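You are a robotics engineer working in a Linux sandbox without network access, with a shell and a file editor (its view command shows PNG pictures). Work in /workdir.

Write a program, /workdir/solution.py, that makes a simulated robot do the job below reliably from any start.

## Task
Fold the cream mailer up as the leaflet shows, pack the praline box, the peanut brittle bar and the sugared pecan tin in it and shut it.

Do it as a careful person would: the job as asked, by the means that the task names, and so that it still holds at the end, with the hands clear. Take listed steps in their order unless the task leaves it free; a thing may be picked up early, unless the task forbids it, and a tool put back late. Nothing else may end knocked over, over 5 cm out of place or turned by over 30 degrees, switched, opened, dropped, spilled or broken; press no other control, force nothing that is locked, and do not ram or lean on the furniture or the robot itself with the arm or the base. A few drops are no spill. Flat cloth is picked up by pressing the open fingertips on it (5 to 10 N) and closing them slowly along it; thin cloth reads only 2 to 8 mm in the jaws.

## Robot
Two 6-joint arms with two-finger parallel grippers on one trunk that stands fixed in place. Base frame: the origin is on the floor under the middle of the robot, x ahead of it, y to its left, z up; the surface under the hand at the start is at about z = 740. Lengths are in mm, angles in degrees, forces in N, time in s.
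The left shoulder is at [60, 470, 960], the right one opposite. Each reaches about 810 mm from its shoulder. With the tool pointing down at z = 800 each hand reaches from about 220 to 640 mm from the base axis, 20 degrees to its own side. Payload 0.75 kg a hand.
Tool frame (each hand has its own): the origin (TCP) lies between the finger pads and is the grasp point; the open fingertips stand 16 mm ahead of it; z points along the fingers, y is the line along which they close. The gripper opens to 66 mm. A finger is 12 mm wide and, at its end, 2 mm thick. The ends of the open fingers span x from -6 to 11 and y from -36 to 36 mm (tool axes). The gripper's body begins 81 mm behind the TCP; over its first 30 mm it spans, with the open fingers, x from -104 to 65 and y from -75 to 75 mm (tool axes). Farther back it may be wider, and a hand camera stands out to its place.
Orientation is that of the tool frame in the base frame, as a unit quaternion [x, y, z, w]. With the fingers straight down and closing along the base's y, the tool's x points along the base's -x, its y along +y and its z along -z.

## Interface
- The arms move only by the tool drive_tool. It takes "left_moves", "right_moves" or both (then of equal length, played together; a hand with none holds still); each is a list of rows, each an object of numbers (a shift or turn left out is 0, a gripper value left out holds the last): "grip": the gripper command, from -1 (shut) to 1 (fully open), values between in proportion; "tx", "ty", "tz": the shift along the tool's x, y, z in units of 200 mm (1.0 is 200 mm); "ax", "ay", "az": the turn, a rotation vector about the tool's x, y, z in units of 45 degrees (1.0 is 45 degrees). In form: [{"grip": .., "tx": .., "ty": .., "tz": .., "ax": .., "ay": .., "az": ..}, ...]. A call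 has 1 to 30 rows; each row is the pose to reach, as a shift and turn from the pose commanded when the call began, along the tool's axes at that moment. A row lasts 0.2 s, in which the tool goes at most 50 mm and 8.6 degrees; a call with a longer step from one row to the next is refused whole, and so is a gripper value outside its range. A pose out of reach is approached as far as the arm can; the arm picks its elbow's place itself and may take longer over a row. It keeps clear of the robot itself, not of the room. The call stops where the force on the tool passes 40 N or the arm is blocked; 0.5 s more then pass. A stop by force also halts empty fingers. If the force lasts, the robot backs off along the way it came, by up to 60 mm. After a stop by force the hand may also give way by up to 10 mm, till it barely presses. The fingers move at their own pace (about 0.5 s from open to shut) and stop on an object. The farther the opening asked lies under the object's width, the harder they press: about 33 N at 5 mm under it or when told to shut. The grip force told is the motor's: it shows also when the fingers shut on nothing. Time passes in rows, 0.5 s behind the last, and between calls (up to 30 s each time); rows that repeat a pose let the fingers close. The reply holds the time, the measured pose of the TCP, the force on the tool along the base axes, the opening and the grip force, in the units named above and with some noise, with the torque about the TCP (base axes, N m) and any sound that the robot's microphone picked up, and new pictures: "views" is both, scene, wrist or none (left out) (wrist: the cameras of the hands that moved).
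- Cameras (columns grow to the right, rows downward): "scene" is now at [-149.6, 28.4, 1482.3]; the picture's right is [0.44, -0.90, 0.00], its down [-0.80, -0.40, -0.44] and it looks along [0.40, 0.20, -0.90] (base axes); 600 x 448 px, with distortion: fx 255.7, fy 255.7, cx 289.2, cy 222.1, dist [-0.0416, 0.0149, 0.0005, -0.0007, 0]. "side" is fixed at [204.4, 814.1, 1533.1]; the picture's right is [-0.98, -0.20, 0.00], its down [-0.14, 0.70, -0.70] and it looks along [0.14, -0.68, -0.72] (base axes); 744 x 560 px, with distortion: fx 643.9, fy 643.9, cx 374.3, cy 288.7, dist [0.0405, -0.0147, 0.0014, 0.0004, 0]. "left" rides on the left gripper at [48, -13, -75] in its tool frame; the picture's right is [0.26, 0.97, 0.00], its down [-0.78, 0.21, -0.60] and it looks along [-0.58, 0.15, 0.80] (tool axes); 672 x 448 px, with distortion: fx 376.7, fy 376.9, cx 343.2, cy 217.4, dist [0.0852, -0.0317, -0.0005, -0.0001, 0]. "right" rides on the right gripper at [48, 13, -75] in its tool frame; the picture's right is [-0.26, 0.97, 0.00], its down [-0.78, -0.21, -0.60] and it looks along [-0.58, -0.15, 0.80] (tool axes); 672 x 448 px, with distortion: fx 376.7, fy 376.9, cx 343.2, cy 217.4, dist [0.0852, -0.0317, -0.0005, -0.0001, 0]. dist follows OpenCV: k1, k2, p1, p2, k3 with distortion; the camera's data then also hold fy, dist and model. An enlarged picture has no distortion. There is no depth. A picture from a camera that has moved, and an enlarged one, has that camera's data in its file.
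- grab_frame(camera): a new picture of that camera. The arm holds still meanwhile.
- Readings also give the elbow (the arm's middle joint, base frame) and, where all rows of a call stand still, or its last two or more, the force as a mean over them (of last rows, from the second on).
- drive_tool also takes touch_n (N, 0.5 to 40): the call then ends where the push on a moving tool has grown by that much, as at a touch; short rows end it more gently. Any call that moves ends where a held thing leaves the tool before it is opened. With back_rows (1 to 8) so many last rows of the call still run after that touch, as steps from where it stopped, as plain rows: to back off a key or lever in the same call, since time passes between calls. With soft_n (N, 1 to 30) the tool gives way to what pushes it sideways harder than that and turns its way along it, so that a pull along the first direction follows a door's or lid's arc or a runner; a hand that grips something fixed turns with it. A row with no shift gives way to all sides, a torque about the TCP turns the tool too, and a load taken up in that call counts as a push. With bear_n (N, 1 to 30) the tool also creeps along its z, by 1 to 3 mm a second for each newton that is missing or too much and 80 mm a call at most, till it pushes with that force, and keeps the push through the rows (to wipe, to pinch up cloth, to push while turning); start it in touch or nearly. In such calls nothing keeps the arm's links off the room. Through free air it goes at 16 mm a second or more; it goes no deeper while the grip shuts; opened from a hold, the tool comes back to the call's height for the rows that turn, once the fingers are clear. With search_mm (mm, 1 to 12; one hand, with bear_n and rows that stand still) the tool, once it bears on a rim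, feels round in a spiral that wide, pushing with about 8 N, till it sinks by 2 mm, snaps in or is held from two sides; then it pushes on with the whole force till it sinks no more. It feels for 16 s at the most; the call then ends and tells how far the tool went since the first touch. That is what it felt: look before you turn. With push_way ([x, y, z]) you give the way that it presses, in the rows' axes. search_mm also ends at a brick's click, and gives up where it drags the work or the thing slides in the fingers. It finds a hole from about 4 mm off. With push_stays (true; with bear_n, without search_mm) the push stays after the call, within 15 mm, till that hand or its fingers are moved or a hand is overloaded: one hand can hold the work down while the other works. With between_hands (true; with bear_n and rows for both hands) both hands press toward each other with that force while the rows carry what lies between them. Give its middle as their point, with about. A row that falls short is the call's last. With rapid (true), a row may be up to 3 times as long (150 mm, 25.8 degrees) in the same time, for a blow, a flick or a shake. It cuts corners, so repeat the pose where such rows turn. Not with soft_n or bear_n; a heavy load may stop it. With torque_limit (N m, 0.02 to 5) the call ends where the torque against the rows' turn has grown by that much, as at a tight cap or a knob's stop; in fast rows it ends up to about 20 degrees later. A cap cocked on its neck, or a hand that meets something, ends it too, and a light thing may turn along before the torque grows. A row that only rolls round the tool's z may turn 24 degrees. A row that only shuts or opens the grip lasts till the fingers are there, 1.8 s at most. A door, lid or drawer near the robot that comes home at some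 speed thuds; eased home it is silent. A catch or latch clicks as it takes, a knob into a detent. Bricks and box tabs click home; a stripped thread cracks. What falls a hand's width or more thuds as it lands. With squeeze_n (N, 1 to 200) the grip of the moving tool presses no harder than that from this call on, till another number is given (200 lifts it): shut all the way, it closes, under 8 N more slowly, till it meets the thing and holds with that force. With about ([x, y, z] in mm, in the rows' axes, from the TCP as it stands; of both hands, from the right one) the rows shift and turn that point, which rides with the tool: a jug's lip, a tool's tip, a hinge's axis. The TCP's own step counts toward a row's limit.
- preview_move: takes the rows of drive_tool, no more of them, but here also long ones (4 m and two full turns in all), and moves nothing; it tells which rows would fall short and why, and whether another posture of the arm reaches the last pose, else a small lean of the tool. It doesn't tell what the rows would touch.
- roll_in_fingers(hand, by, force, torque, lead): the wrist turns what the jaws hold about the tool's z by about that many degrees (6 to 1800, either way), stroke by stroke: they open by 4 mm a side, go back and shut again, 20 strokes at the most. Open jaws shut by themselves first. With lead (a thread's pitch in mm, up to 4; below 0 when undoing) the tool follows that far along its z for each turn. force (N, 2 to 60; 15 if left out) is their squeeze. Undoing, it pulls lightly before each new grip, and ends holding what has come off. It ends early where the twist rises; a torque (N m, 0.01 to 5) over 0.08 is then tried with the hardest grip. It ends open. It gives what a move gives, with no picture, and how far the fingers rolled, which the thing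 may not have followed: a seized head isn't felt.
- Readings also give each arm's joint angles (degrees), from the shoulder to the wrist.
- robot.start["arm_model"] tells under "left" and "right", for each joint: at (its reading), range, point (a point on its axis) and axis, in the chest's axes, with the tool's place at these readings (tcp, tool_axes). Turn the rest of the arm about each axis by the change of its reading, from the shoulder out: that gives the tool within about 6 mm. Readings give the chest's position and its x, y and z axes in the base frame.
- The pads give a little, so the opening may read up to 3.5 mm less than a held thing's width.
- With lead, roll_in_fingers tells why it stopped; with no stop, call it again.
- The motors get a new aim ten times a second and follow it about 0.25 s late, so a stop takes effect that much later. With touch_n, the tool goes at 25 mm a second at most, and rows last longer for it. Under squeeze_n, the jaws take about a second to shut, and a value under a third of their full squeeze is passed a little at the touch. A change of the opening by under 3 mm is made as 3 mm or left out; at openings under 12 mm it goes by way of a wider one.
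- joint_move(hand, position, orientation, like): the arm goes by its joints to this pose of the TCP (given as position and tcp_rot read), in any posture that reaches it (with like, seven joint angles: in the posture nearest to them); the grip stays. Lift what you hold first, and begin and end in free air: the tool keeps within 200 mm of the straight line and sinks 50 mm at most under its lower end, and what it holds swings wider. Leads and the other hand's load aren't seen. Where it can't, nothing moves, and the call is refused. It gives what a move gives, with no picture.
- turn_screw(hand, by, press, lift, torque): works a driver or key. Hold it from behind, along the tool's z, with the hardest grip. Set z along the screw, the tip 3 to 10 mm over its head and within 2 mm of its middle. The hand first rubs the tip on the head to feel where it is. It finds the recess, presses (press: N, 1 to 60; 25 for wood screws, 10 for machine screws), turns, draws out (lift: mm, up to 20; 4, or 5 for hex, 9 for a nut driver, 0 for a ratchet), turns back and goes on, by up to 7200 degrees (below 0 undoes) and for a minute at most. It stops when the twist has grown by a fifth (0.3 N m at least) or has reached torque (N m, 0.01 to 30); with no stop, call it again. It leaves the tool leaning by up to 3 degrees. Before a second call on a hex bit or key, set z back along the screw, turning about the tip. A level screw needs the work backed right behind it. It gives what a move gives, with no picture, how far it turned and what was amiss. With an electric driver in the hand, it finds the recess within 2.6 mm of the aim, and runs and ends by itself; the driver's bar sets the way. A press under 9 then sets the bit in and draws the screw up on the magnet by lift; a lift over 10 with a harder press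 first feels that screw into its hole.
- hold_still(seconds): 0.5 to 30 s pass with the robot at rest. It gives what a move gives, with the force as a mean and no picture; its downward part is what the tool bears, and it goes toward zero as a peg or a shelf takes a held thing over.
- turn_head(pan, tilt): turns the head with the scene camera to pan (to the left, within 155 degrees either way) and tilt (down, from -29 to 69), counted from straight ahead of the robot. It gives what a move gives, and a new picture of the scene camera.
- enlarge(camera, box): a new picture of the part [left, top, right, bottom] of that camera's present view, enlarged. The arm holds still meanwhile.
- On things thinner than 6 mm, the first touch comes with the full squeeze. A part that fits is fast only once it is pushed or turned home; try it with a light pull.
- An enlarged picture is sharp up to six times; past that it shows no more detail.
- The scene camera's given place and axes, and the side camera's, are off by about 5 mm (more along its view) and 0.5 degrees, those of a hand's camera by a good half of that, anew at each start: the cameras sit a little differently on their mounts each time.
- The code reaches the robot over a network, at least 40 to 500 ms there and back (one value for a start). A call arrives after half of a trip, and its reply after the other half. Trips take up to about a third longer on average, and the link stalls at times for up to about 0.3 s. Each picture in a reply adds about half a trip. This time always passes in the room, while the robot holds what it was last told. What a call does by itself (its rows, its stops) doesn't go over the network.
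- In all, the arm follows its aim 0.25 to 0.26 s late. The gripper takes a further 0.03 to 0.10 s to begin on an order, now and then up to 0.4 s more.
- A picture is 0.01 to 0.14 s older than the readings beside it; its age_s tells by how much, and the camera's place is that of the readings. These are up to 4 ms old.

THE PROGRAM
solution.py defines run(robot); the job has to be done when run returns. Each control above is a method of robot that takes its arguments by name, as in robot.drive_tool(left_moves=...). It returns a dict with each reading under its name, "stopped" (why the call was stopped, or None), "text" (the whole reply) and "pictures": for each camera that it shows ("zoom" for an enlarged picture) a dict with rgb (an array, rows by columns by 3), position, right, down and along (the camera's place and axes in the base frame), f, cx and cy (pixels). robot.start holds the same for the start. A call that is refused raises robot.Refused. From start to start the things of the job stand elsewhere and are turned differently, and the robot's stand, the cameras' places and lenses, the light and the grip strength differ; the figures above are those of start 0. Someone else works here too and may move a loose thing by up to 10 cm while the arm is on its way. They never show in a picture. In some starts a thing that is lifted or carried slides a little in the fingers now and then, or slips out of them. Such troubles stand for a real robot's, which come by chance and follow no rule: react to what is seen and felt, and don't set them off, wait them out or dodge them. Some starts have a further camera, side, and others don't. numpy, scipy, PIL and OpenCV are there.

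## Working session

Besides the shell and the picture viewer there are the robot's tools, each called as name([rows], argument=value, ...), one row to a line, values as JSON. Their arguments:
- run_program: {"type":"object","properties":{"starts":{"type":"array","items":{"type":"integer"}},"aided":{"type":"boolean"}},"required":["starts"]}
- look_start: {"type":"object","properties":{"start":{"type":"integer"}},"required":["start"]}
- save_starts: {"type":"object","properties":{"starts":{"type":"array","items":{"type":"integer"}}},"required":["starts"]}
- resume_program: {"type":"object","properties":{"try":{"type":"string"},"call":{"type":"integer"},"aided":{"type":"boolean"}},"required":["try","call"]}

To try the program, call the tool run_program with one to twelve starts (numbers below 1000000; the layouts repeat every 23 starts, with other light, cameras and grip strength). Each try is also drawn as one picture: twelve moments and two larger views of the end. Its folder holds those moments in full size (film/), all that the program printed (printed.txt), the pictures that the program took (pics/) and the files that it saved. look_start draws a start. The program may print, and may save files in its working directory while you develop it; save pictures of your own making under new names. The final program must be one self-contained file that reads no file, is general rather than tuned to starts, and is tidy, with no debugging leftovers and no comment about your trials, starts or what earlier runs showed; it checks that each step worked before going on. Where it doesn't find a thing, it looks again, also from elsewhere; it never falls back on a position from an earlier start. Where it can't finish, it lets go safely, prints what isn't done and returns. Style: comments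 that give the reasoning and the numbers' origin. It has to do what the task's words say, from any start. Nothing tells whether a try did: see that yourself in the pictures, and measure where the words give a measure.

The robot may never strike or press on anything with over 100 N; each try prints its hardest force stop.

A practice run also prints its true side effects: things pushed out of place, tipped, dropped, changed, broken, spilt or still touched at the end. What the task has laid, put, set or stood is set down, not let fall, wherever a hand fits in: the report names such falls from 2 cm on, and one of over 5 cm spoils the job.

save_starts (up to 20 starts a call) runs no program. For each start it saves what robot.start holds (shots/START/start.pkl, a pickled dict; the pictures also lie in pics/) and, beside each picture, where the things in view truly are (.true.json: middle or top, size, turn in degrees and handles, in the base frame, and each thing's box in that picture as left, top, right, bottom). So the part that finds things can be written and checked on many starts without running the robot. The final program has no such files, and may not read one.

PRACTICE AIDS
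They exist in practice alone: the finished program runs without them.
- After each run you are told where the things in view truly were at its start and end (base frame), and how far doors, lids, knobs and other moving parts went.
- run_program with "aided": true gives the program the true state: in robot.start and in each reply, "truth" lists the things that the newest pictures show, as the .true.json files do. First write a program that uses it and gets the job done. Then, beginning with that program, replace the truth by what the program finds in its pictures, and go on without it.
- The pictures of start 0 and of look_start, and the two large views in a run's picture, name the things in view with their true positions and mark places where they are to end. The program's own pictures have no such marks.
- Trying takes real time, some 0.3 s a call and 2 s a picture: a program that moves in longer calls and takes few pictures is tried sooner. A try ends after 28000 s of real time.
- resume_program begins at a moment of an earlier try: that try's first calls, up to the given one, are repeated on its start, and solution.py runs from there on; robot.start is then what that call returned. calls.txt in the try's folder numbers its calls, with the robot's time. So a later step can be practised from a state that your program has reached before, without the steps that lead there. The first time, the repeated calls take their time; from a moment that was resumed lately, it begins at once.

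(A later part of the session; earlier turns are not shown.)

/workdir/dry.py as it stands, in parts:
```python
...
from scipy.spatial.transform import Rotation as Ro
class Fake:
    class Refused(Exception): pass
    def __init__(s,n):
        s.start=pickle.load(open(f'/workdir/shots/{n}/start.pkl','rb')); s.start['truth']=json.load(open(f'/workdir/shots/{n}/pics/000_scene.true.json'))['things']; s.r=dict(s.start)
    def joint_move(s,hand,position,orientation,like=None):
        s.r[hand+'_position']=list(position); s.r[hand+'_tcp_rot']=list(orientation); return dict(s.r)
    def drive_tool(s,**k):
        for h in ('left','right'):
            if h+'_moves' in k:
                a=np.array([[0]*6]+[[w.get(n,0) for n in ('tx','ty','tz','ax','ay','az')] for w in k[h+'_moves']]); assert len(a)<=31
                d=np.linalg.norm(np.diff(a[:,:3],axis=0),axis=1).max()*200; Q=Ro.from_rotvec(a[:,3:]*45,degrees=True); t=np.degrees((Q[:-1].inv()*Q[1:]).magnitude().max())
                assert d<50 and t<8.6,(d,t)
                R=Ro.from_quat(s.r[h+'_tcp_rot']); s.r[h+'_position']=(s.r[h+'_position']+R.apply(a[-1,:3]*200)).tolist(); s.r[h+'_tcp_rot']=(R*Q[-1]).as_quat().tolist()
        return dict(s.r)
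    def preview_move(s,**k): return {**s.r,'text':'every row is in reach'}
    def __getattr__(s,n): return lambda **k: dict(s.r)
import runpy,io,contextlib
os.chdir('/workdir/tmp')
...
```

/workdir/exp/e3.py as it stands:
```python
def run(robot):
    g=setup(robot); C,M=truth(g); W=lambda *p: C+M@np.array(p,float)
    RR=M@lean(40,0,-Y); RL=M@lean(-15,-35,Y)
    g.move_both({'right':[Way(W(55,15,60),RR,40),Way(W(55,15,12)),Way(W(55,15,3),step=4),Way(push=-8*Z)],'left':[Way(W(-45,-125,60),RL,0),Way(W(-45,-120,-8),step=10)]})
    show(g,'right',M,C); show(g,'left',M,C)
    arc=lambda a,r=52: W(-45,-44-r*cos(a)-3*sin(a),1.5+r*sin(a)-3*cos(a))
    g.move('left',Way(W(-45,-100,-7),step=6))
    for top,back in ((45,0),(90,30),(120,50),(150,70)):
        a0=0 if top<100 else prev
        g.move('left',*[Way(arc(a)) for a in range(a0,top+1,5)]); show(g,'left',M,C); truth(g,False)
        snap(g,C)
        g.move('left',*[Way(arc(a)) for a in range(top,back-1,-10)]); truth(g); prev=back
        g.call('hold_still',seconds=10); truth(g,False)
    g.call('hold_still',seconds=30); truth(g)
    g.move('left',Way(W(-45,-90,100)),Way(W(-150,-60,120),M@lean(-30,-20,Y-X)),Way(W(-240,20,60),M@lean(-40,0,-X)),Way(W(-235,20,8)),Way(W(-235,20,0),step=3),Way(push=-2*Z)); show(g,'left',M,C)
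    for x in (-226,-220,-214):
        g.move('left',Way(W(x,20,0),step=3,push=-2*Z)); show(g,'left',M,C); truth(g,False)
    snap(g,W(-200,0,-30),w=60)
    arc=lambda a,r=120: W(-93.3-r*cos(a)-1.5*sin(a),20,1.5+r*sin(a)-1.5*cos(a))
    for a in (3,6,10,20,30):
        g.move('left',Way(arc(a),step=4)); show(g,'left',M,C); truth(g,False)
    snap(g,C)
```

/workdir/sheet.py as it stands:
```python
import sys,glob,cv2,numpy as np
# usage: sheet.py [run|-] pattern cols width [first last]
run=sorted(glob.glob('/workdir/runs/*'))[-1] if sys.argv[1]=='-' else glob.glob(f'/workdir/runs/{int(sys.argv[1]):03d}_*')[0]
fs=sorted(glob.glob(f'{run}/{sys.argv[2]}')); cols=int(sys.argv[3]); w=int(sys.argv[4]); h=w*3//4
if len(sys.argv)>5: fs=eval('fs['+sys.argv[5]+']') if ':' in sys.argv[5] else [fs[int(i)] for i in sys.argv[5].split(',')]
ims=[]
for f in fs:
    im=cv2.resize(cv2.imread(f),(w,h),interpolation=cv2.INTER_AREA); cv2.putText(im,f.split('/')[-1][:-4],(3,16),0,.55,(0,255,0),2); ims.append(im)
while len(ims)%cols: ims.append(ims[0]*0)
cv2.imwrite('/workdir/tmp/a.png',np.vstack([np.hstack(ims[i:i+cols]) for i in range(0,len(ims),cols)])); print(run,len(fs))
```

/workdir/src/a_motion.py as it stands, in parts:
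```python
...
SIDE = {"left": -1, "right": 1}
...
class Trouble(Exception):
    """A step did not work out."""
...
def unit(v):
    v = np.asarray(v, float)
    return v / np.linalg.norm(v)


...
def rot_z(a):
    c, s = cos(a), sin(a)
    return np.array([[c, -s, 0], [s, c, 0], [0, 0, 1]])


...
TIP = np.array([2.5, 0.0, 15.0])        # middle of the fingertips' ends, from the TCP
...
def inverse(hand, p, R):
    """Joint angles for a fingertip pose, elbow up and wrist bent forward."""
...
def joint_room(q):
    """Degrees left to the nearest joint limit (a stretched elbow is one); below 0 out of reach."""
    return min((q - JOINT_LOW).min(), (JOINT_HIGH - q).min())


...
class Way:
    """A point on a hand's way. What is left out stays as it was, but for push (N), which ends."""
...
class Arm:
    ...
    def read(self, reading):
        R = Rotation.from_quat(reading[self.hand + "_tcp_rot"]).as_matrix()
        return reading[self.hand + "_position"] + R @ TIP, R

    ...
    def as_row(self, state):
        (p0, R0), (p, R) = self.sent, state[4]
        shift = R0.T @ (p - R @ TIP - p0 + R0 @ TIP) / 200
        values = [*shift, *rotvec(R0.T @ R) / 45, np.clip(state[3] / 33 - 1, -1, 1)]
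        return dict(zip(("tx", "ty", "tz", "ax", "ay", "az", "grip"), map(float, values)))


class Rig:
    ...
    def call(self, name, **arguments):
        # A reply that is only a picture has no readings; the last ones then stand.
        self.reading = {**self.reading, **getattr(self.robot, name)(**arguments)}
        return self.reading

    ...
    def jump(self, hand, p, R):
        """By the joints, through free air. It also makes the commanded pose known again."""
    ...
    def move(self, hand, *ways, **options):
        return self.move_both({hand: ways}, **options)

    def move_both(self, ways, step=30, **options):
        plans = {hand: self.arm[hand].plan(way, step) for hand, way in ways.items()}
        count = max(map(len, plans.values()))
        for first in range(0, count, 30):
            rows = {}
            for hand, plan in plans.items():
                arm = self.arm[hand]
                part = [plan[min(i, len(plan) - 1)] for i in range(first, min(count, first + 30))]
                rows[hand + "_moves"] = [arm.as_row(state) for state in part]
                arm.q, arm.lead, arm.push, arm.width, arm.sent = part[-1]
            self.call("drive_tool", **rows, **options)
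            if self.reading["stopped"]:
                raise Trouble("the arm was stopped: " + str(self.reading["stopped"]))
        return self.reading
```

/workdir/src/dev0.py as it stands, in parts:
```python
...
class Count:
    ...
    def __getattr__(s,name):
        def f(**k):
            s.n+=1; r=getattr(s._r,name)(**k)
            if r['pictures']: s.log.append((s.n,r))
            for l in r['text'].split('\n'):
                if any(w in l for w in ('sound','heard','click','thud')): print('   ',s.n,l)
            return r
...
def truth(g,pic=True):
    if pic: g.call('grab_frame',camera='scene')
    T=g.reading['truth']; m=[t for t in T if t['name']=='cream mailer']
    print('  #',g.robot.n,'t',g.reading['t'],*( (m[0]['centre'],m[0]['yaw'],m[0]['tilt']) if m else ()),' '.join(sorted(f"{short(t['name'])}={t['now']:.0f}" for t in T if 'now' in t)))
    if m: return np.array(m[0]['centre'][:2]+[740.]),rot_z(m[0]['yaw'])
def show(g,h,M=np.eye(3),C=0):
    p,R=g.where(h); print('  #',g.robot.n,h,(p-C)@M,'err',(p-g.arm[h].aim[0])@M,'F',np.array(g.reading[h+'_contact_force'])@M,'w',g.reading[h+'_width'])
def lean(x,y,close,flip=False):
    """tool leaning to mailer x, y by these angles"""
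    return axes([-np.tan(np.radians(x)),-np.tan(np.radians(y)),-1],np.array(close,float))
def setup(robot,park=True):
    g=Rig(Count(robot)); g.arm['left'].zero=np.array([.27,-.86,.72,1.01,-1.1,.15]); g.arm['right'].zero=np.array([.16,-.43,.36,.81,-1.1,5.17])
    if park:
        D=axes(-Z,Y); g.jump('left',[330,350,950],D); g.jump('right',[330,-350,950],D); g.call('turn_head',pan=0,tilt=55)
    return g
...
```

View /workdir/tmp/a.png

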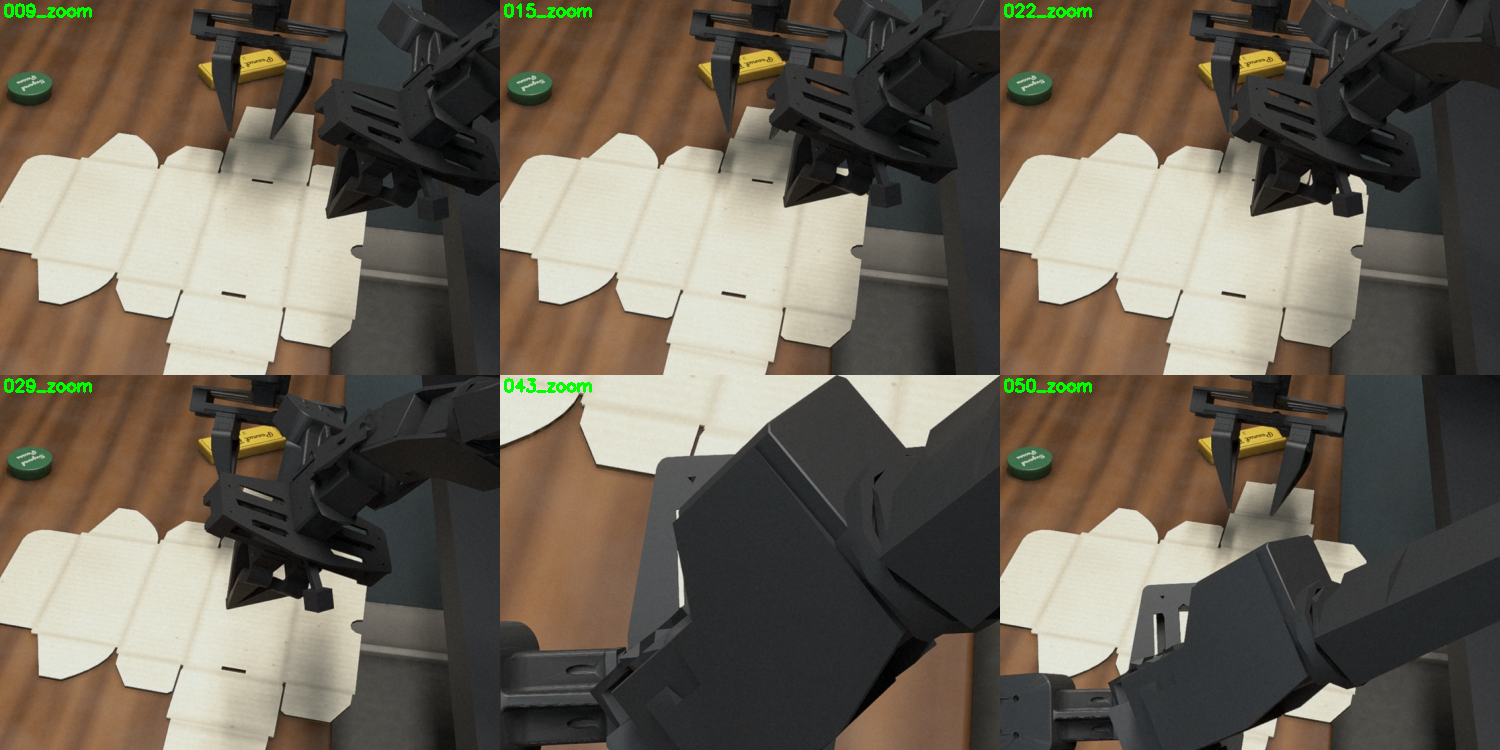

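```bash
cd /workdir; cat > exp/e4.py <<'E'
def rows(arm,p,R):
    return arm.as_row((0,0,0,arm.width,(p,R)))
def run(robot):
    g=setup(robot); C,M=truth(g); W=lambda *p: C+M@np.array(p,float)
    RR=M@lean(40,0,-Y); RL=M@lean(-15,-35,Y)
    L,Rr=g.arm['left'],g.arm['right']
    print(robot.preview_move(left_moves=[rows(L,W(-45,-125,60),RL)],right_moves=[rows(Rr,W(55,15,60),RR)])['text'])
    print(robot.preview_move(left_moves=[rows(L,W(-45,-125,60),RL)])['text'])
    print(robot.preview_move(left_moves=[rows(L,W(-45,-125,120),RL),rows(L,W(-45,-125,-10),RL)])['text'])
    rng=np.random.default_rng(1); out=[]
    def sample(h,p):
        s=SIDE[h]
        while True:
            a=rng.uniform(-110,110); R=lean(rng.uniform(-25,15),-s*rng.uniform(-5,50),rot_z(a-s*-0)@Y)
            if joint_room(inverse(h,p,R))>5: return R
    for k in range(14):
        p=np.array([330,-40,800.]); R=sample('right',p); g.jump('right',p,R); g.move('right',Way(width=[0,66][k%2])); g.move('left',Way(width=[0,0,66,66][k%4]))
        for i in range(22):
            t=p+rng.normal(0,25,3); R=sample('left',t); a=t+unit([rng.uniform(-.5,.5),1,rng.uniform(0,.7)])*260
            if joint_room(inverse('left',a,R))<3: continue
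            txt=robot.preview_move(left_moves=[rows(L,a,R),rows(L,t,R)])['text']
            out.append((Rr.sent,g.arm['right'].read(g.reading),Rr.width,L.width,a,t,R,txt))
            if k==0 and i<6: print(txt)
    pickle.dump(out,open('log.pkl','wb'))
E
cat src/a_motion.py src/dev0.py exp/e4.py > solution.py; python3 dry.py 2>&1 | tail -8
```

```text
dry ok
```

run_program(starts=[4], aided=true)

```text
start 4: the program ran to its end; ended at 96 s after 353 calls; force stops 0; side effects: none; picture: runs/009_start4/film.png
truly, at the start (base frame, mm): cream mailer middle [353.0, -24.0, 741.0], turned -94.0 degrees; praline box middle [559.0, 249.0, 748.0], turned 8.0 degrees; cream mailer inside top [357.0, -25.0, 743.0], turned -94.0 degrees; peanut brittle bar middle [391.0, -324.0, 748.0], turned 33.0 degrees; sugared pecan tin middle [629.0, -235.0, 748.0], turned 49.0 degrees; cream mailer right outer wall middle [345.0, -149.0, 741.0], turned to -0.0 degrees (shut 90.0, open 0.0); cream mailer right wall top middle [343.0, -184.0, 741.0], turned to -0.0 degrees (shut 90.0, open 0.0); cream mailer right front ear middle [273.0, -128.0, 741.0], turned to -0.0 degrees (shut 90.0, open 0.0); cream mailer right inner wall middle [341.0, -218.0, 741.0], turned to -0.0 degrees (shut 90.0, open 0.0); cream mailer right back ear middle [420.0, -138.0, 741.0], turned to 0.0 degrees (shut 90.0, open 0.0); cream mailer left front ear middle [287.0, 89.0, 741.0], turned to -0.0 degrees (shut 90.0, open 0.0); cream mailer front wall middle [278.0, -20.0, 741.0], turned to -0.0 degrees (shut 90.0, open 0.0); cream mailer left outer wall middle [361.0, 100.0, 741.0], turned to -0.0 degrees (shut 90.0, open 0.0); cream mailer left wall top middle [363.0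, 135.0, 741.0], turned to -0.0 degrees (shut 90.0, open 0.0); cream mailer back wall middle [429.0, -29.0, 741.0], turned to -0.0 degrees (shut 90.0, open 0.0); cream mailer left inner wall middle [366.0, 169.0, 741.0], turned to -0.0 degrees (shut 90.0, open 0.0)
truly, at the end (base frame, mm): cream mailer middle [353.0, -24.0, 741.0], turned -94.0 degrees; praline box middle [559.0, 249.0, 748.0], turned 8.0 degrees; cream mailer inside top [357.0, -25.0, 743.0], turned -94.0 degrees; peanut brittle bar middle [391.0, -324.0, 748.0], turned 33.0 degrees; sugared pecan tin middle [629.0, -235.0, 748.0], turned 49.0 degrees; cream mailer front wall middle [278.0, -20.0, 741.0], turned to -0.0 degrees (shut 90.0, open 0.0); cream mailer right front ear middle [273.0, -128.0, 741.0], turned to -0.0 degrees (shut 90.0, open 0.0); cream mailer back wall middle [429.0, -29.0, 741.0], turned to -0.0 degrees (shut 90.0, open 0.0); cream mailer right outer wall middle [345.0, -149.0, 741.0], turned to -0.0 degrees (shut 90.0, open 0.0); cream mailer right back ear middle [420.0, -138.0, 741.0], turned to 0.0 degrees (shut 90.0, open 0.0); cream mailer left front ear middle [287.0, 89.0, 741.0], turned to -0.0 degrees (shut 90.0, open 0.0); cream mailer right wall top middle [343.0, -184.0, 741.0], turned to -0.0 degrees (shut 90.0, open 0.0); cream mailer left outer wall middle [361.0, 100.0, 741.0], turned to -0.0 degrees (shut 90.0, open 0.0); cream mailer left back ear middle [434.0, 80.0, 741.0], turned to 0.0 degrees (shut 90.0, open 0.0); cream mailer right inner wall middle [341.0, -218.0, 741.0], turned to -0.0 degrees (shut 90.0, open 0.0); cream mailer lid middle [503.0, -34.0, 741.0], turned to -0.0 degrees (shut 90.0, open 0.0)
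truly, parts that move: cream mailer right outer wall turns from 90 (shut) to 0 (open) degrees: -0 at the start, -0 to -0 on the way, -0 at the end; cream mailer right wall top turns from 90 (shut) to 0 (open) degrees: -0 at the start, -0 to -0 on the way, -0 at the end; cream mailer right front ear turns from 90 (shut) to 0 (open) degrees: -0 at the start, -0 to -0 on the way, -0 at the end; cream mailer right inner wall turns from 90 (shut) to 0 (open) degrees: -0 at the start, -0 to -0 on the way, -0 at the end; cream mailer right back ear turns from 90 (shut) to 0 (open) degrees: 0 at the start, 0 to 0 on the way, 0 at the end; cream mailer left front ear turns from 90 (shut) to 0 (open) degrees: -0 at the start, -0 to -0 on the way, -0 at the end; cream mailer front wall turns from 90 (shut) to 0 (open) degrees: -0 at the start, -0 to -0 on the way, -0 at the end; cream mailer left outer wall turns from 90 (shut) to 0 (open) degrees: -0 at the start, -0 to -0 on the way, -0 at the end
  # 4 t 4.6 [353.0, -24.0, 741.0] -94.0 0 lT=-0 lbe=0 lfe=-0 li=-0 lo=-0 rT=-0 rW=0 rbe=0 rfe=-0 ri=-0 ro=-0
left hand would fall short: row 1 (row 1: the arm would meet the robot's body; short by 66.0 mm and 17.0 degrees; no clear posture reaches the last pose from here)
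left hand would fall short: row 1 (row 1: the arm would meet the robot's body; short by 66.0 mm and 17.0 degrees; no clear posture reaches the last pose from here)
left hand would fall short: row 2 (row 2: the arm would meet the robot's body; short by 112.0 mm and 0.0 degrees; no clear posture reaches the last pose from here)
every row is in reach
left hand would fall short: row 2 (row 2: the arm would meet the other arm; short by 142.0 mm and 0.0 degrees; no clear posture reaches the last pose from here; it does with the tool turned by [1.0, -30.0, 1.0] degrees about the base axes)
every row is in reach
left hand would fall short: row 2 (row 2: the arm would meet the other arm; short by 30.0 mm and 0.0 degrees; no clear posture reaches the last pose from here; it does with the tool turned by [11.0, -8.0, 6.0] degrees about the base axes)
left hand would fall short: row 2 (row 2: the arm would meet the other arm; short by 11.0 mm and 0.0 degrees; no clear posture reaches the last pose from here; it does with the tool turned by [1.0, 11.0, -10.0] degrees about the base axes)
left hand would fall short: row 2 (row 2: the arm would meet the other arm; short by 51.0 mm and 0.0 degrees; no clear posture reaches the last pose from here; it does with the tool turned by [-11.0, -10.0, 2.0] degrees about the base axes)
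```

```bash
cd /workdir; cat > /tmp/t.py <<'E'
exec(open('src/a_motion.py').read()); import pickle,re
np.set_printoptions(precision=1,suppress=True,linewidth=200)
from scipy.spatial import ConvexHull
def proj(p,P):
    d=P-p['position']; z=d@p['along']; n=np.stack([d@p['right']/z,d@p['down']/z],-1)
    k=p.get('dist',np.zeros(5)); r=(n**2).sum(-1,keepdims=True); return n*(1+k[0]*r+k[1]*r*r)*p['f']+[p['cx'],p['cy']]
ims=[]
for s in (0,4,9,15,16,18,21,7):
    p=pickle.load(open(f'shots/{s}/start.pkl','rb'))['pictures']['scene']
    for z in (740,):
        xs,ys=np.meshgrid(np.arange(950,100,-2.5),np.arange(650,-650,-2.8),indexing='ij'); uv=proj(p,np.stack([xs,ys,xs*0+z],-1)).astype('f4')
        im=cv2.remap(p['rgb'],uv[...,0],uv[...,1],cv2.INTER_CUBIC)[...,::-1].copy()
        for x in range(200,900,100): cv2.putText(im,f'-{x}',(0,int((950-x)/2.5)+4),0,.4,(0,255,0),1)
        cv2.putText(im,str(s),(400,20),0,.7,(0,255,0),2)
        uv=proj(p,np.array([[160,y,833.] for y in (-300,0,300)])); 
        for y in (-300,0,300):
            P=np.array([160,y,833.]); o=p['position']; Q=o+(P-o)*(740-o[2])/(833-o[2]); cv2.circle(im,(int((650-Q[1])/2.8),int((950-Q[0])/2.5)),2,(0,0,255),-1)
        ims.append(im)
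cv2.imwrite('tmp/a.png',np.vstack([np.hstack(ims[:4]),np.hstack(ims[4:])]))
def box(x,y,z): return np.array([[a,b,c] for a in x for b in y for c in z],float)
def pieces(w):
    o=[]
    for s in (-1,1):
        f=np.vstack([box((-3,8),(0,1.5),(15,)),box((-26,27),(6,25),(-56,)),box((-19,19),(6,25),(-78,)),box((-17,18),(5,19),(-33,))]); f[:,1]=s*(f[:,1]+w/2); o.append(f)
    o+=[box((-19,19),(-75,75),(-106,-79)),box((-37,28),(-30,30),(-140,-90)),box((-105,-37),(-22,22),(-140,-100)),box((-26,28),(-28,28),(-225,-140)),box((38,65),(-25,25),(-97,-72))]
    return o
def dist(A,B):
    D=(A[:,None]-B[None]).reshape(-1,3); x=D[0]
    for i in range(150):
        s=D[np.argmin(D@x)]; d=x-s
        if d@x<1e-3: break
        x=x-d*min(1,(d@x)/(d@d))
    return np.linalg.norm(x)
res=[]
for sent,read,wr,wl,a,t,R,txt in pickle.load(open('runs/009_start4/log.pkl','rb')):
    m=re.search(r'row 2: the arm would meet the other arm; short by ([\d.]+)',txt)
    if not m and 'every' not in txt: continue
    p=t+unit(a-t)*float(m.group(1)) if m else t
    A=[(x-TIP)@R.T+p for x in pieces(wl)]; B=[(x-TIP)@sent[1].T+sent[0] for x in pieces(wr)]
    d=np.array([[dist(x,y) for y in B] for x in A]); i,j=np.unravel_index(d.argmin(),d.shape)
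    res.append((bool(m),max(i,1),max(j,1),d.min(),np.sort(d.ravel())[1]))
for key in sorted(set((tuple(sorted(r[1:3]))) for r in res)):
    print(key,'stop',np.sort([round(r[3]) for r in res if r[0] and tuple(sorted(r[1:3]))==key]),'free',np.sort([round(r[3]) for r in res if not r[0] and tuple(sorted(r[1:3]))==key])[:8])
E
python3 /tmp/t.py
```

```text
(1, 1) stop [0 0 0 0 0 0 0 0] free [0 0 0 0 0 0 0 0]
(1, np.int64(2)) stop [0 0 0 0 0 0 0 0 0 0 0 0 0 0] free [ 0  0  0  0  1 10 15 19]
(1, np.int64(3)) stop [0] free [7]
(np.int64(1), np.int64(4)) stop [0 0] free [0]
(np.int64(1), np.int64(6)) stop [0 0 0 0 0 0 1 2 5 7] free [0 0 0 0 0 0 0 2]
(np.int64(2), np.int64(2)) stop [0 0 0 0 0] free [0 0 0 0 0 0 0 0]
(np.int64(2), np.int64(3)) stop [0 0 0 0 0 0 0 0 0 0 0 0 4] free [0 0 0 0 0 0]
(np.int64(2), np.int64(4)) stop [ 0  0  0  0  0  0  0  0  0  0  0  0  0  0  0  0  0  0  0  0  1  3  3 10] free [0 0 0 0 0 0 0 0]
(np.int64(2), np.int64(5)) stop [0] free []
(np.int64(2), np.int64(6)) stop [0 0 0 0] free [0 0 0 0 0 0 0 0]
(np.int64(3), np.int64(3)) stop [0] free [0]
(np.int64(3), np.int64(4)) stop [ 0  0  0  0  0  0  0  0  0  0  0  0  0  0  0  0  0  0  0  0  0  1  5 10 10] free [0 0]
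(np.int64(3), np.int64(6)) stop [0] free [ 0 13]
(np.int64(4), np.int64(4)) stop [0 0 0 0 0 0 0 0 0 0 0 0 0 0 0 0 0 0] free [0 0 0 0 0 0 0 0]
(np.int64(4), np.int64(5)) stop [ 0  0  0  4  5  6  6  7  7  8  8 11 14] free []
(np.int64(4), np.int64(6)) stop [0 0 0 0 0 0] free [ 0  0  0  0  0  7  8 28]
(np.int64(6), np.int64(6)) stop [0] free [0 0 0]
```

View /workdir/tmp/a.png

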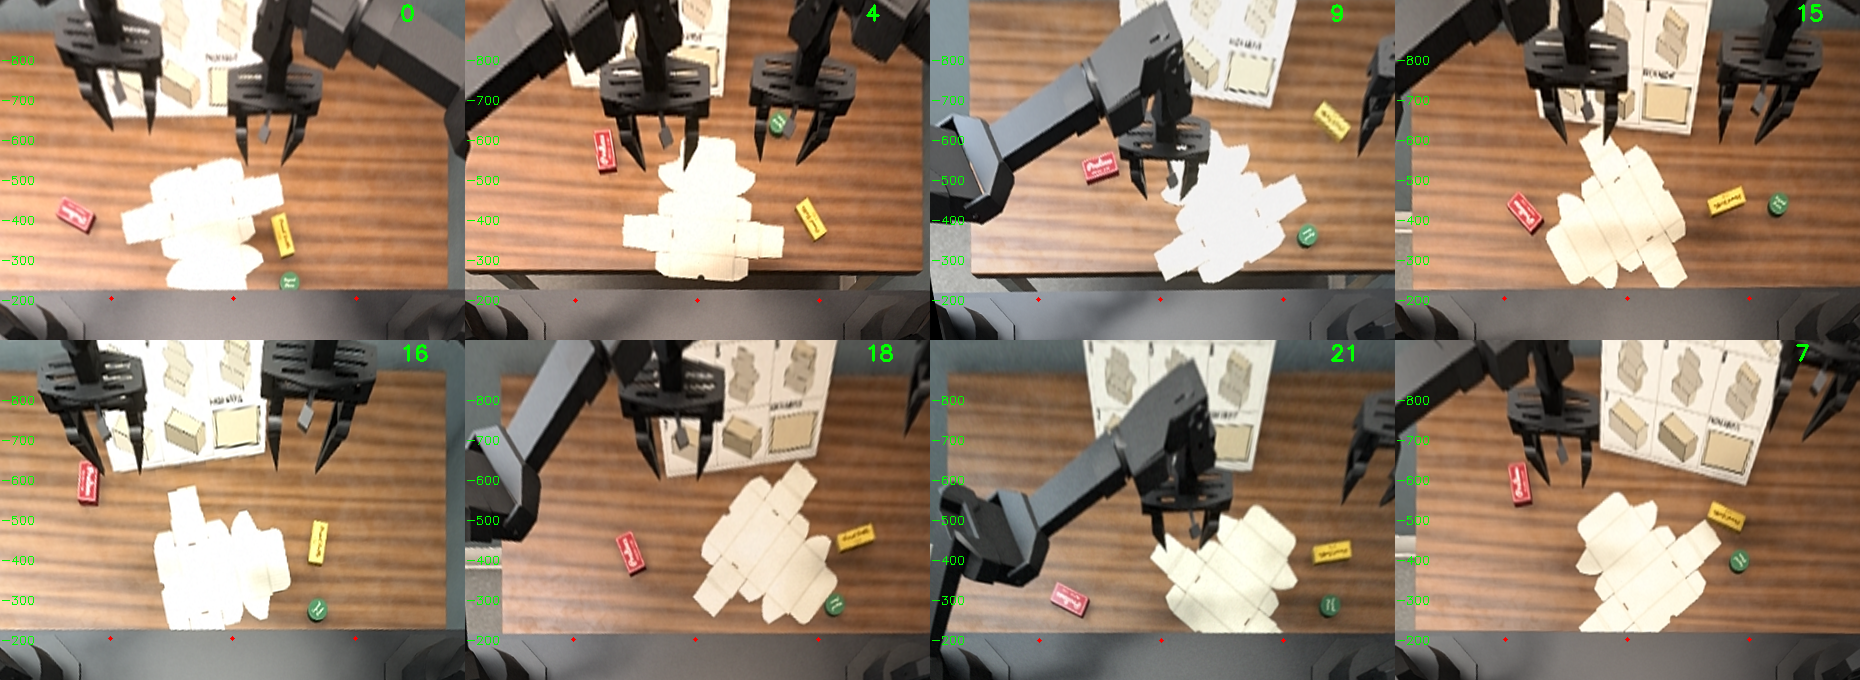

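```bash
cd /workdir
python3 - <<'E'
s=open('src/a_motion.py').read()
s=s.replace("""            self.call("drive_tool", **rows, **options)
""","""            verdict = self.robot.preview_move(**rows)["text"]
            if "fall short" in verdict:
                raise Trouble(verdict)
            self.call("drive_tool", **rows, **options)
""")
open('src/a_motion.py','w').write(s)
s=open('exp/e3.py').read()
s=s.replace("""    g.move_both({'right':[Way(W(55,15,60),RR,40),Way(W(55,15,12)),Way(W(55,15,3),step=4),Way(push=-8*Z)],'left':[Way(W(-45,-125,60),RL,0),Way(W(-45,-120,-8),step=10)]})
    show(g,'right',M,C); show(g,'left',M,C)
""","""    g.move('right',Way(W(20,15,60),RR,60),Way(W(20,15,12)),Way(W(20,15,3),step=4),Way(push=-6*Z),Way(W(20,80,3),push=-6*Z,step=10),Way(W(20,80,20)));truth(g)
    C,M=truth(g)
    g.move('right',Way(W(55,10,20),width=40),Way(W(55,10,3),step=4),Way(push=-8*Z)); show(g,'right',M,C)
    RL=M@lean(-20,-35,Y)
    g.move('left',Way(W(-45,-118,80),RL,0),Way(W(-45,-118,10)),Way(W(-45,-118,0),step=3),Way(push=-2*Z)); show(g,'left',M,C)
    for y in (-110,-104,-98):
        g.move('left',Way(W(-45,y,0),step=3,push=-2*Z)); show(g,'left',M,C); truth(g,False)
""").replace("""    g.move('left',Way(W(-45,-100,-7),step=6))
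""","").replace("r=52","r=54").replace("a0=0 if top<100 else prev","a0=5 if top<50 else prev")
open('exp/e3.py','w').write(s)
E
cat src/a_motion.py src/dev0.py exp/e3.py > solution.py; python3 dry.py 2>&1 | tail -8
```

```text
dry ok
```

run_program(starts=[4], aided=true)

```text
start 4: the program crashed; ended at 15 s after 13 calls; force stops 0; side effects: gift box is still touched; picture: runs/010_start4/film.png
truly, at the start (base frame, mm): cream mailer middle [353.0, -24.0, 741.0], turned -94.0 degrees; praline box middle [559.0, 249.0, 748.0], turned 8.0 degrees; cream mailer inside top [357.0, -25.0, 743.0], turned -94.0 degrees; peanut brittle bar middle [391.0, -324.0, 748.0], turned 33.0 degrees; sugared pecan tin middle [629.0, -235.0, 748.0], turned 49.0 degrees; cream mailer right outer wall middle [345.0, -149.0, 741.0], turned to -0.0 degrees (shut 90.0, open 0.0); cream mailer right wall top middle [343.0, -184.0, 741.0], turned to -0.0 degrees (shut 90.0, open 0.0); cream mailer right front ear middle [273.0, -128.0, 741.0], turned to -0.0 degrees (shut 90.0, open 0.0); cream mailer right inner wall middle [341.0, -218.0, 741.0], turned to -0.0 degrees (shut 90.0, open 0.0); cream mailer right back ear middle [420.0, -138.0, 741.0], turned to 0.0 degrees (shut 90.0, open 0.0); cream mailer left front ear middle [287.0, 89.0, 741.0], turned to -0.0 degrees (shut 90.0, open 0.0); cream mailer front wall middle [278.0, -20.0, 741.0], turned to -0.0 degrees (shut 90.0, open 0.0); cream mailer left outer wall middle [361.0, 100.0, 741.0], turned to -0.0 degrees (shut 90.0, open 0.0); cream mailer left wall top middle [363.0, 135.0, 741.0], turned to -0.0 degrees (shut 90.0, open 0.0); cream mailer back wall middle [429.0, -29.0, 741.0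], turned to -0.0 degrees (shut 90.0, open 0.0); cream mailer left inner wall middle [366.0, 169.0, 741.0], turned to -0.0 degrees (shut 90.0, open 0.0)
truly, at the end (base frame, mm): cream mailer middle [406.0, -16.0, 741.0], turned -93.0 degrees; praline box middle [559.0, 249.0, 748.0], turned 8.0 degrees; cream mailer inside top [410.0, -17.0, 743.0], turned -93.0 degrees; peanut brittle bar middle [391.0, -324.0, 748.0], turned 33.0 degrees; sugared pecan tin middle [629.0, -235.0, 748.0], turned 49.0 degrees; cream mailer right outer wall middle [401.0, -141.0, 742.0], turned to 0.0 degrees (shut 90.0, open 0.0); cream mailer right back ear middle [475.0, -128.0, 742.0], turned to 0.1 degrees (shut 90.0, open 0.0); cream mailer back wall middle [482.0, -20.0, 741.0], turned to -0.0 degrees (shut 90.0, open 0.0); cream mailer right front ear middle [328.0, -122.0, 742.0], turned to 0.0 degrees (shut 90.0, open 0.0); cream mailer right wall top middle [399.0, -176.0, 742.0], turned to 0.0 degrees (shut 90.0, open 0.0); cream mailer front wall middle [331.0, -13.0, 742.0], turned to 0.0 degrees (shut 90.0, open 0.0); cream mailer right inner wall middle [397.0, -210.0, 742.0], turned to 0.0 degrees (shut 90.0, open 0.0); cream mailer right lid wing middle [550.0, -127.0, 742.0], turned to 0.0 degrees (shut 90.0, open 0.0); cream mailer lid middle [556.0, -23.0, 742.0], turned to 0.0 degrees (shut 90.0, open 0.0); cream mailer left back ear middle [485.0, 89.0, 742.0], turned to 0.0 degrees (shut 90.0, open 0.0); cream mailer left outer wall middle [412.0, 109.0, 742.0], turned to 0.1 degrees (shut 90.0, open 0.0)
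truly, parts that move: cream mailer right outer wall turns from 90 (shut) to 0 (open) degrees: -0 at the start, -0 to -0 on the way, 0 at the end; cream mailer right wall top turns from 90 (shut) to 0 (open) degrees: -0 at the start, -0 to -0 on the way, 0 at the end; cream mailer right front ear turns from 90 (shut) to 0 (open) degrees: -0 at the start, -0 to -0 on the way, 0 at the end; cream mailer right inner wall turns from 90 (shut) to 0 (open) degrees: -0 at the start, -0 to -0 on the way, 0 at the end; cream mailer right back ear turns from 90 (shut) to 0 (open) degrees: 0 at the start, 0 to 0.1 on the way, 0.1 at the end; cream mailer left front ear turns from 90 (shut) to 0 (open) degrees: -0 at the start, -0 to -0 on the way, -0 at the end; cream mailer front wall turns from 90 (shut) to 0 (open) degrees: -0 at the start, -0 to -0 on the way, 0 at the end; cream mailer left outer wall turns from 90 (shut) to 0 (open) degrees: -0 at the start, -0 to 0.1 on the way, 0.1 at the end
  # 4 t 4.6 [353.0, -24.0, 741.0] -94.0 0 lT=-0 lbe=0 lfe=-0 li=-0 lo=-0 rT=-0 rW=0 rbe=0 rfe=-0 ri=-0 ro=-0
  # 9 t 12.4 [404.0, -18.0, 742.0] -92.0 0 D=-0 b=0 f=0 lbe=0 lo=0 rT=0 rW=0 rbe=0 rfe=0 ri=0 ro=0
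  # 10 t 12.4 [404.0, -18.0, 742.0] -92.0 0 D=-0 b=0 f=0 lbe=0 lo=0 rT=0 rW=0 rbe=0 rfe=0 ri=0 ro=0
  # 12 right [52.7 12.4  9. ] err [-2.3  2.4  6. ] F [ 3.8 -6.1 13.8] w 40.3
Traceback (most recent call last):
  File "solution.py", line 286, in run
    g.move('left',Way(W(-45,-118,80),RL,0),Way(W(-45,-118,10)),Way(W(-45,-118,0),step=3),Way(push=-2*Z)); show(g,'left',M,C)
    ~~~~~~^^^^^^^^^^^^^^^^^^^^^^^^^^^^^^^^^^^^^^^^^^^^^^^^^^^^^^^^^^^^^^^^^^^^^^^^^^^^^^^^^^^^^^^^^^^^^^
  File "solution.py", line 227, in move
    return self.move_both({hand: ways}, **options)
           ~~~~~~~~~~~~~~^^^^^^^^^^^^^^^^^^^^^^^^^
  File "solution.py", line 241, in move_both
    raise Trouble(verdict)
<run_path>.Trouble: left hand would fall short: row 18, 19, 20, 21, 22, 23, 24, 25 (row 18: the arm would meet the robot's body; short by 6.0 mm and 0.0 degrees; no clear posture reaches the last pose from here; it does with the tool turned by [1.0, 14.0, -5.0] degrees about the base axes)
```

```bash
cd /workdir; head -24 $(ls -d runs/* | tail -1)/printed.txt; rm tmp/a.png; python3 sheet.py - 'pics/*zoom.png' 3 500
```

```text
  # 4 t 4.6 [353.0, -24.0, 741.0] -94.0 0 lT=-0 lbe=0 lfe=-0 li=-0 lo=-0 rT=-0 rW=0 rbe=0 rfe=-0 ri=-0 ro=-0
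  # 9 t 12.4 [404.0, -18.0, 742.0] -92.0 0 D=-0 b=0 f=0 lbe=0 lo=0 rT=0 rW=0 rbe=0 rfe=0 ri=0 ro=0
  # 10 t 12.4 [404.0, -18.0, 742.0] -92.0 0 D=-0 b=0 f=0 lbe=0 lo=0 rT=0 rW=0 rbe=0 rfe=0 ri=0 ro=0
  # 12 right [52.7 12.4  9. ] err [-2.3  2.4  6. ] F [ 3.8 -6.1 13.8] w 40.3
Traceback (most recent call last):
  File "solution.py", line 286, in run
    g.move('left',Way(W(-45,-118,80),RL,0),Way(W(-45,-118,10)),Way(W(-45,-118,0),step=3),Way(push=-2*Z)); show(g,'left',M,C)
    ~~~~~~^^^^^^^^^^^^^^^^^^^^^^^^^^^^^^^^^^^^^^^^^^^^^^^^^^^^^^^^^^^^^^^^^^^^^^^^^^^^^^^^^^^^^^^^^^^^^^
  File "solution.py", line 227, in move
    return self.move_both({hand: ways}, **options)
           ~~~~~~~~~~~~~~^^^^^^^^^^^^^^^^^^^^^^^^^
  File "solution.py", line 241, in move_both
    raise Trouble(verdict)
<run_path>.Trouble: left hand would fall short: row 18, 19, 20, 21, 22, 23, 24, 25 (row 18: the arm would meet the robot's body; short by 6.0 mm and 0.0 degrees; no clear posture reaches the last pose from here; it does with the tool turned by [1.0, 14.0, -5.0] degrees about the base axes)Traceback (most recent call last):
  File "/workdir/sheet.py", line 10, in <module>
    cv2.imwrite('/workdir/tmp/a.png',np.vstack([np.hstack(ims[i:i+cols]) for i in range(0,len(ims),cols)])); print(run,len(fs))
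                                     ~~~~~~~~~^^^^^^^^^^^^^^^^^^^^^^^^^^^^^^^^^^^^^^^^^^^^^^^^^^^^^^^^^^^^
    return _nx.concatenate(arrs, 0, dtype=dtype, casting=casting)
           ~~~~~~~~~~~~~~~^^^^^^^^^^^^^^^^^^^^^^^^^^^^^^^^^^^^^^^
ValueError: need at least one array to concatenate
```

View /workdir/tmp/a.png

```text
The path /workdir/tmp/a.png does not exist. Please provide a valid path.
```

```bash
cd /workdir; python3 - <<'E'
s=open('exp/e3.py').read()
s=s.replace("W(20,80,3)","W(20,100,3)").replace("W(20,80,20)","W(20,100,20)").replace("RL=M@lean(-20,-35,Y)","RL=M@lean(-25,-32,Y)")
open('exp/e3.py','w').write(s)
s=open('dry.py').read()
s=s.replace("""                R=Ro.from_quat(s.r[h+'_tcp_rot']);""","""                R=Ro.from_quat(s.r[h+'_tcp_rot'])
                for row,qq in zip(a,Q):
                    P=(R*qq).apply(HP)+s.r[h+'_position']+R.apply(row[:3]*200); c=np.maximum(P[:,0]-180,P[:,2]-833).min()
                    if c<5: print('stand',h,round(c),file=sys.stderr); break
                pass;""")
s=s.replace("class Fake:","""def box(x,y,z): return np.array([[a,b,c] for a in np.linspace(*x,5) for b in np.linspace(*y,5) for c in np.linspace(*z,5)],float)
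HP=np.vstack([box((-19,19),(-75,75),(-106,-79)),box((-37,28),(-30,30),(-140,-90)),box((-105,-37),(-22,22),(-140,-100)),box((-26,28),(-28,28),(-225,-140)),box((38,65),(-25,25),(-97,-72))])
class Fake:""")
s=s.replace("s.r=dict(s.start)","s.r=dict(s.start); s.start['truth'][0]['centre'][0]+=float(os.environ.get('DX',0))")
open('dry.py','w').write(s)
E
cat src/a_motion.py src/dev0.py exp/e3.py > solution.py; DX=70 python3 dry.py 2>&1 | tail -8
```

```text
dry ok
```

run_program(starts=[4], aided=true)

```text
start 4: the program ran to its end; ended at 143 s after 70 calls; force stops 0; side effects: gift box is still touched; picture: runs/011_start4/film.png
truly, at the start (base frame, mm): cream mailer middle [353.0, -24.0, 741.0], turned -94.0 degrees; praline box middle [559.0, 249.0, 748.0], turned 8.0 degrees; cream mailer inside top [357.0, -25.0, 743.0], turned -94.0 degrees; peanut brittle bar middle [391.0, -324.0, 748.0], turned 33.0 degrees; sugared pecan tin middle [629.0, -235.0, 748.0], turned 49.0 degrees; cream mailer right outer wall middle [345.0, -149.0, 741.0], turned to -0.0 degrees (shut 90.0, open 0.0); cream mailer right wall top middle [343.0, -184.0, 741.0], turned to -0.0 degrees (shut 90.0, open 0.0); cream mailer right front ear middle [273.0, -128.0, 741.0], turned to -0.0 degrees (shut 90.0, open 0.0); cream mailer right inner wall middle [341.0, -218.0, 741.0], turned to -0.0 degrees (shut 90.0, open 0.0); cream mailer right back ear middle [420.0, -138.0, 741.0], turned to 0.0 degrees (shut 90.0, open 0.0); cream mailer left front ear middle [287.0, 89.0, 741.0], turned to -0.0 degrees (shut 90.0, open 0.0); cream mailer front wall middle [278.0, -20.0, 741.0], turned to -0.0 degrees (shut 90.0, open 0.0); cream mailer left outer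 wall middle [361.0, 100.0, 741.0], turned to -0.0 degrees (shut 90.0, open 0.0); cream mailer left wall top middle [363.0, 135.0, 741.0], turned to -0.0 degrees (shut 90.0, open 0.0); cream mailer back wall middle [429.0, -29.0, 741.0], turned to -0.0 degrees (shut 90.0, open 0.0); cream mailer left inner wall middle [366.0, 169.0, 741.0], turned to -0.0 degrees (shut 90.0, open 0.0)
truly, at the end (base frame, mm): cream mailer middle [427.0, -19.0, 741.0], turned -94.0 degrees; praline box middle [559.0, 249.0, 748.0], turned 8.0 degrees; cream mailer inside top [431.0, -19.0, 743.0], turned -94.0 degrees; peanut brittle bar middle [391.0, -324.0, 748.0], turned 33.0 degrees; sugared pecan tin middle [629.0, -235.0, 748.0], turned 49.0 degrees; cream mailer right outer wall middle [419.0, -143.0, 742.0], turned to 0.0 degrees (shut 90.0, open 0.0); cream mailer left inner wall middle [439.0, 175.0, 742.0], turned to -0.0 degrees (shut 90.0, open 0.0); cream mailer right back ear middle [494.0, -132.0, 742.0], turned to 0.1 degrees (shut 90.0, open 0.0); cream mailer left wall top middle [437.0, 141.0, 742.0], turned to -0.0 degrees (shut 90.0, open 0.0); cream mailer back wall middle [502.0, -23.0, 741.0], turned to -0.0 degrees (shut 90.0, open 0.0); cream mailer right wall top middle [417.0, -178.0, 742.0], turned to 0.0 degrees (shut 90.0, open 0.0); cream mailer right front ear middle [346.0, -123.0, 742.0], turned to 0.0 degrees (shut 90.0, open 0.0); cream mailer left outer wall middle [435.0, 106.0, 742.0], turned to 0.0 degrees (shut 90.0, open 0.0); cream mailer front wall middle [352.0, -14.0, 742.0], turned to 0.0 degrees (shut 90.0, open 0.0); cream mailer right inner wall middle [415.0, -212.0, 742.0], turned to 0.0 degrees (shut 90.0, open 0.0); cream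 mailer left back ear middle [507.0, 86.0, 742.0], turned to 0.0 degrees (shut 90.0, open 0.0)
truly, parts that move: cream mailer right outer wall turns from 90 (shut) to 0 (open) degrees: -0 at the start, -0 to -0 on the way, 0 at the end; cream mailer right wall top turns from 90 (shut) to 0 (open) degrees: -0 at the start, -0 to -0 on the way, 0 at the end; cream mailer right front ear turns from 90 (shut) to 0 (open) degrees: -0 at the start, -0 to -0 on the way, 0 at the end; cream mailer right inner wall turns from 90 (shut) to 0 (open) degrees: -0 at the start, -0 to -0 on the way, 0 at the end; cream mailer right back ear turns from 90 (shut) to 0 (open) degrees: 0 at the start, 0 to 0.1 on the way, 0.1 at the end; cream mailer left front ear turns from 90 (shut) to 0 (open) degrees: -0 at the start, -0 to -0 on the way, 0 at the end; cream mailer front wall turns from 90 (shut) to 0 (open) degrees: -0 at the start, -0 to -0 on the way, 0 at the end; cream mailer left outer wall turns from 90 (shut) to 0 (open) degrees: -0 at the start, -0 to 0.1 on the way, 0 at the end
] -94.0 0 D=-0 b=0 f=0 lfe=0 lo=0 rT=0 rW=0 rbe=0 rfe=0 ri=0 ro=0
  # 36 left [-45.1 -19.4  50.1] err [-0.1  0.2  0.3] F [-4.5 -4.1  2.7] w 0.0
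  # 36 t 63.0 [427.0, -19.0, 741.0] -94.0 0 b=0 f=0 lT=-0 lbe=0 lfe=0 lo=0 rT=0 rbe=0 rfe=0 ri=0 ro=0
  # 40 t 65.5 [427.0, -19.0, 741.0] -94.0 0 D=-0 b=0 f=0 lfe=0 lo=0 rT=0 rW=0 rbe=0 rfe=0 ri=0 ro=0
  # 41 t 76.3 [427.0, -19.0, 741.0] -94.0 0 D=-0 b=0 f=0 lfe=0 lo=0 rT=0 rW=0 rbe=0 rfe=0 ri=0 ro=0
  # 43 left [-44.5   0.6  31.2] err [ 0.5 -0.6  0.1] F [-3.4 -3.2  3. ] w 0.0
  # 43 t 81.2 [427.0, -19.0, 741.0] -94.0 0 b=0 f=0 lT=-0 lbe=0 lfe=0 lo=0 rT=0 rbe=0 rfe=0 ri=0 ro=0
  # 47 t 84.0 [427.0, -19.0, 741.0] -94.0 0 b=0 f=0 lT=-0 lfe=0 lo=0 rT=0 rW=0 rbe=0 rfe=0 ri=0 ro=0
  # 48 t 94.7 [427.0, -19.0, 741.0] -94.0 0 b=0 f=0 lT=-0 lfe=0 lo=0 rT=0 rW=0 rbe=0 rfe=0 ri=0 ro=0
  # 50 t 125.3 [427.0, -19.0, 741.0] -94.0 0 D=-0 b=0 f=0 lfe=0 lo=0 rT=0 rW=0 rbe=0 rfe=0 ri=0 ro=0
  # 52 left [-235.    20.3    4.6] err [0.  0.3 4.6] F [-7.3 -9.9 14.5] w 0.0
  # 54 left [-234.7   20.7    4.5] err [-8.7  0.7  4.5] F [-12.2 -16.   19.5] w 0.0
  # 54 t 133.1 [427.0, -19.0, 741.0] -94.0 0 b=-0 f=0 lT=-0 li=-0 lo=0 rT=0 rW=0 rbe=0 rfe=0 ri=0 ro=0
  # 56 left [-232.2   24.     4.6] err [-12.2   4.    4.6] F [-11.3 -12.3  14.9] w 0.0
  # 56 t 134.2 [427.0, -19.0, 741.0] -94.0 0 b=-0 f=0 lT=-0 li=-0 lo=0 rT=0 rW=0 rbe=0 rfe=0 ri=0 ro=0
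  # 58 left [-229.3   27.3    4.4] err [-15.3   7.3   4.4] F [-12.  -10.9  13.3] w 0.0
  # 58 t 135.3 [427.0, -19.0, 741.0] -94.0 0 b=-0 f=0 lT=-0 lbe=0 li=-0 lo=0 rT=0 rbe=0 rfe=0 ri=0 ro=0
  # 61 left [-225.3   28.2    5.8] err [-12.1   8.2  -0.5] F [-3.4  4.8  0. ] w 0.0
  # 61 t 136.6 [427.0, -19.0, 741.0] -94.0 0 b=-0 f=0 lT=-0 lbe=0 li=-0 lo=0 rT=0 rbe=0 rfe=0 ri=0 ro=0
  # 63 left [-211.3   19.3   12.5] err [ 1.5 -0.7 -0.1] F [ 1.5  4.7 -4.5] w 0.0
  # 63 t 137.8 [427.0, -19.0, 741.0] -94.0 0 b=-0 f=0 lT=-0 lbe=0 li=-0 lo=0 rT=0 rbe=0 rfe=0 ri=0 ro=0
  # 65 left [-210.9   20.4   20.9] err [0.8 0.4 0. ] F [ 2.2  5.2 -4.6] w 0.0
  # 65 t 139.1 [427.0, -19.0, 741.0] -94.0 0 b=-0 f=0 lT=-0 lbe=0 li=-0 lo=0 rT=0 rbe=0 rfe=0 ri=0 ro=0
  # 67 left [-207.3   19.    39.8] err [-0.7 -1.  -1.4] F [ 0.2  0.3 -4.6] w 0.0
  # 67 t 141.0 [427.0, -19.0, 741.0] -94.0 0 b=-0 f=0 lT=-0 lbe=0 li=-0 lo=0 rT=0 rbe=0 rfe=0 ri=0 ro=0
  # 69 left [-197.8   20.3   60. ] err [ 0.1  0.3 -0.2] F [ 0.  -0.6 -4.1] w 0.0
  # 69 t 142.9 [427.0, -19.0, 741.0] -94.0 0 b=-0 f=0 lT=-0 lbe=0 li=-0 lo=0 rT=0 rbe=0 rfe=0 ri=0 ro=0
```

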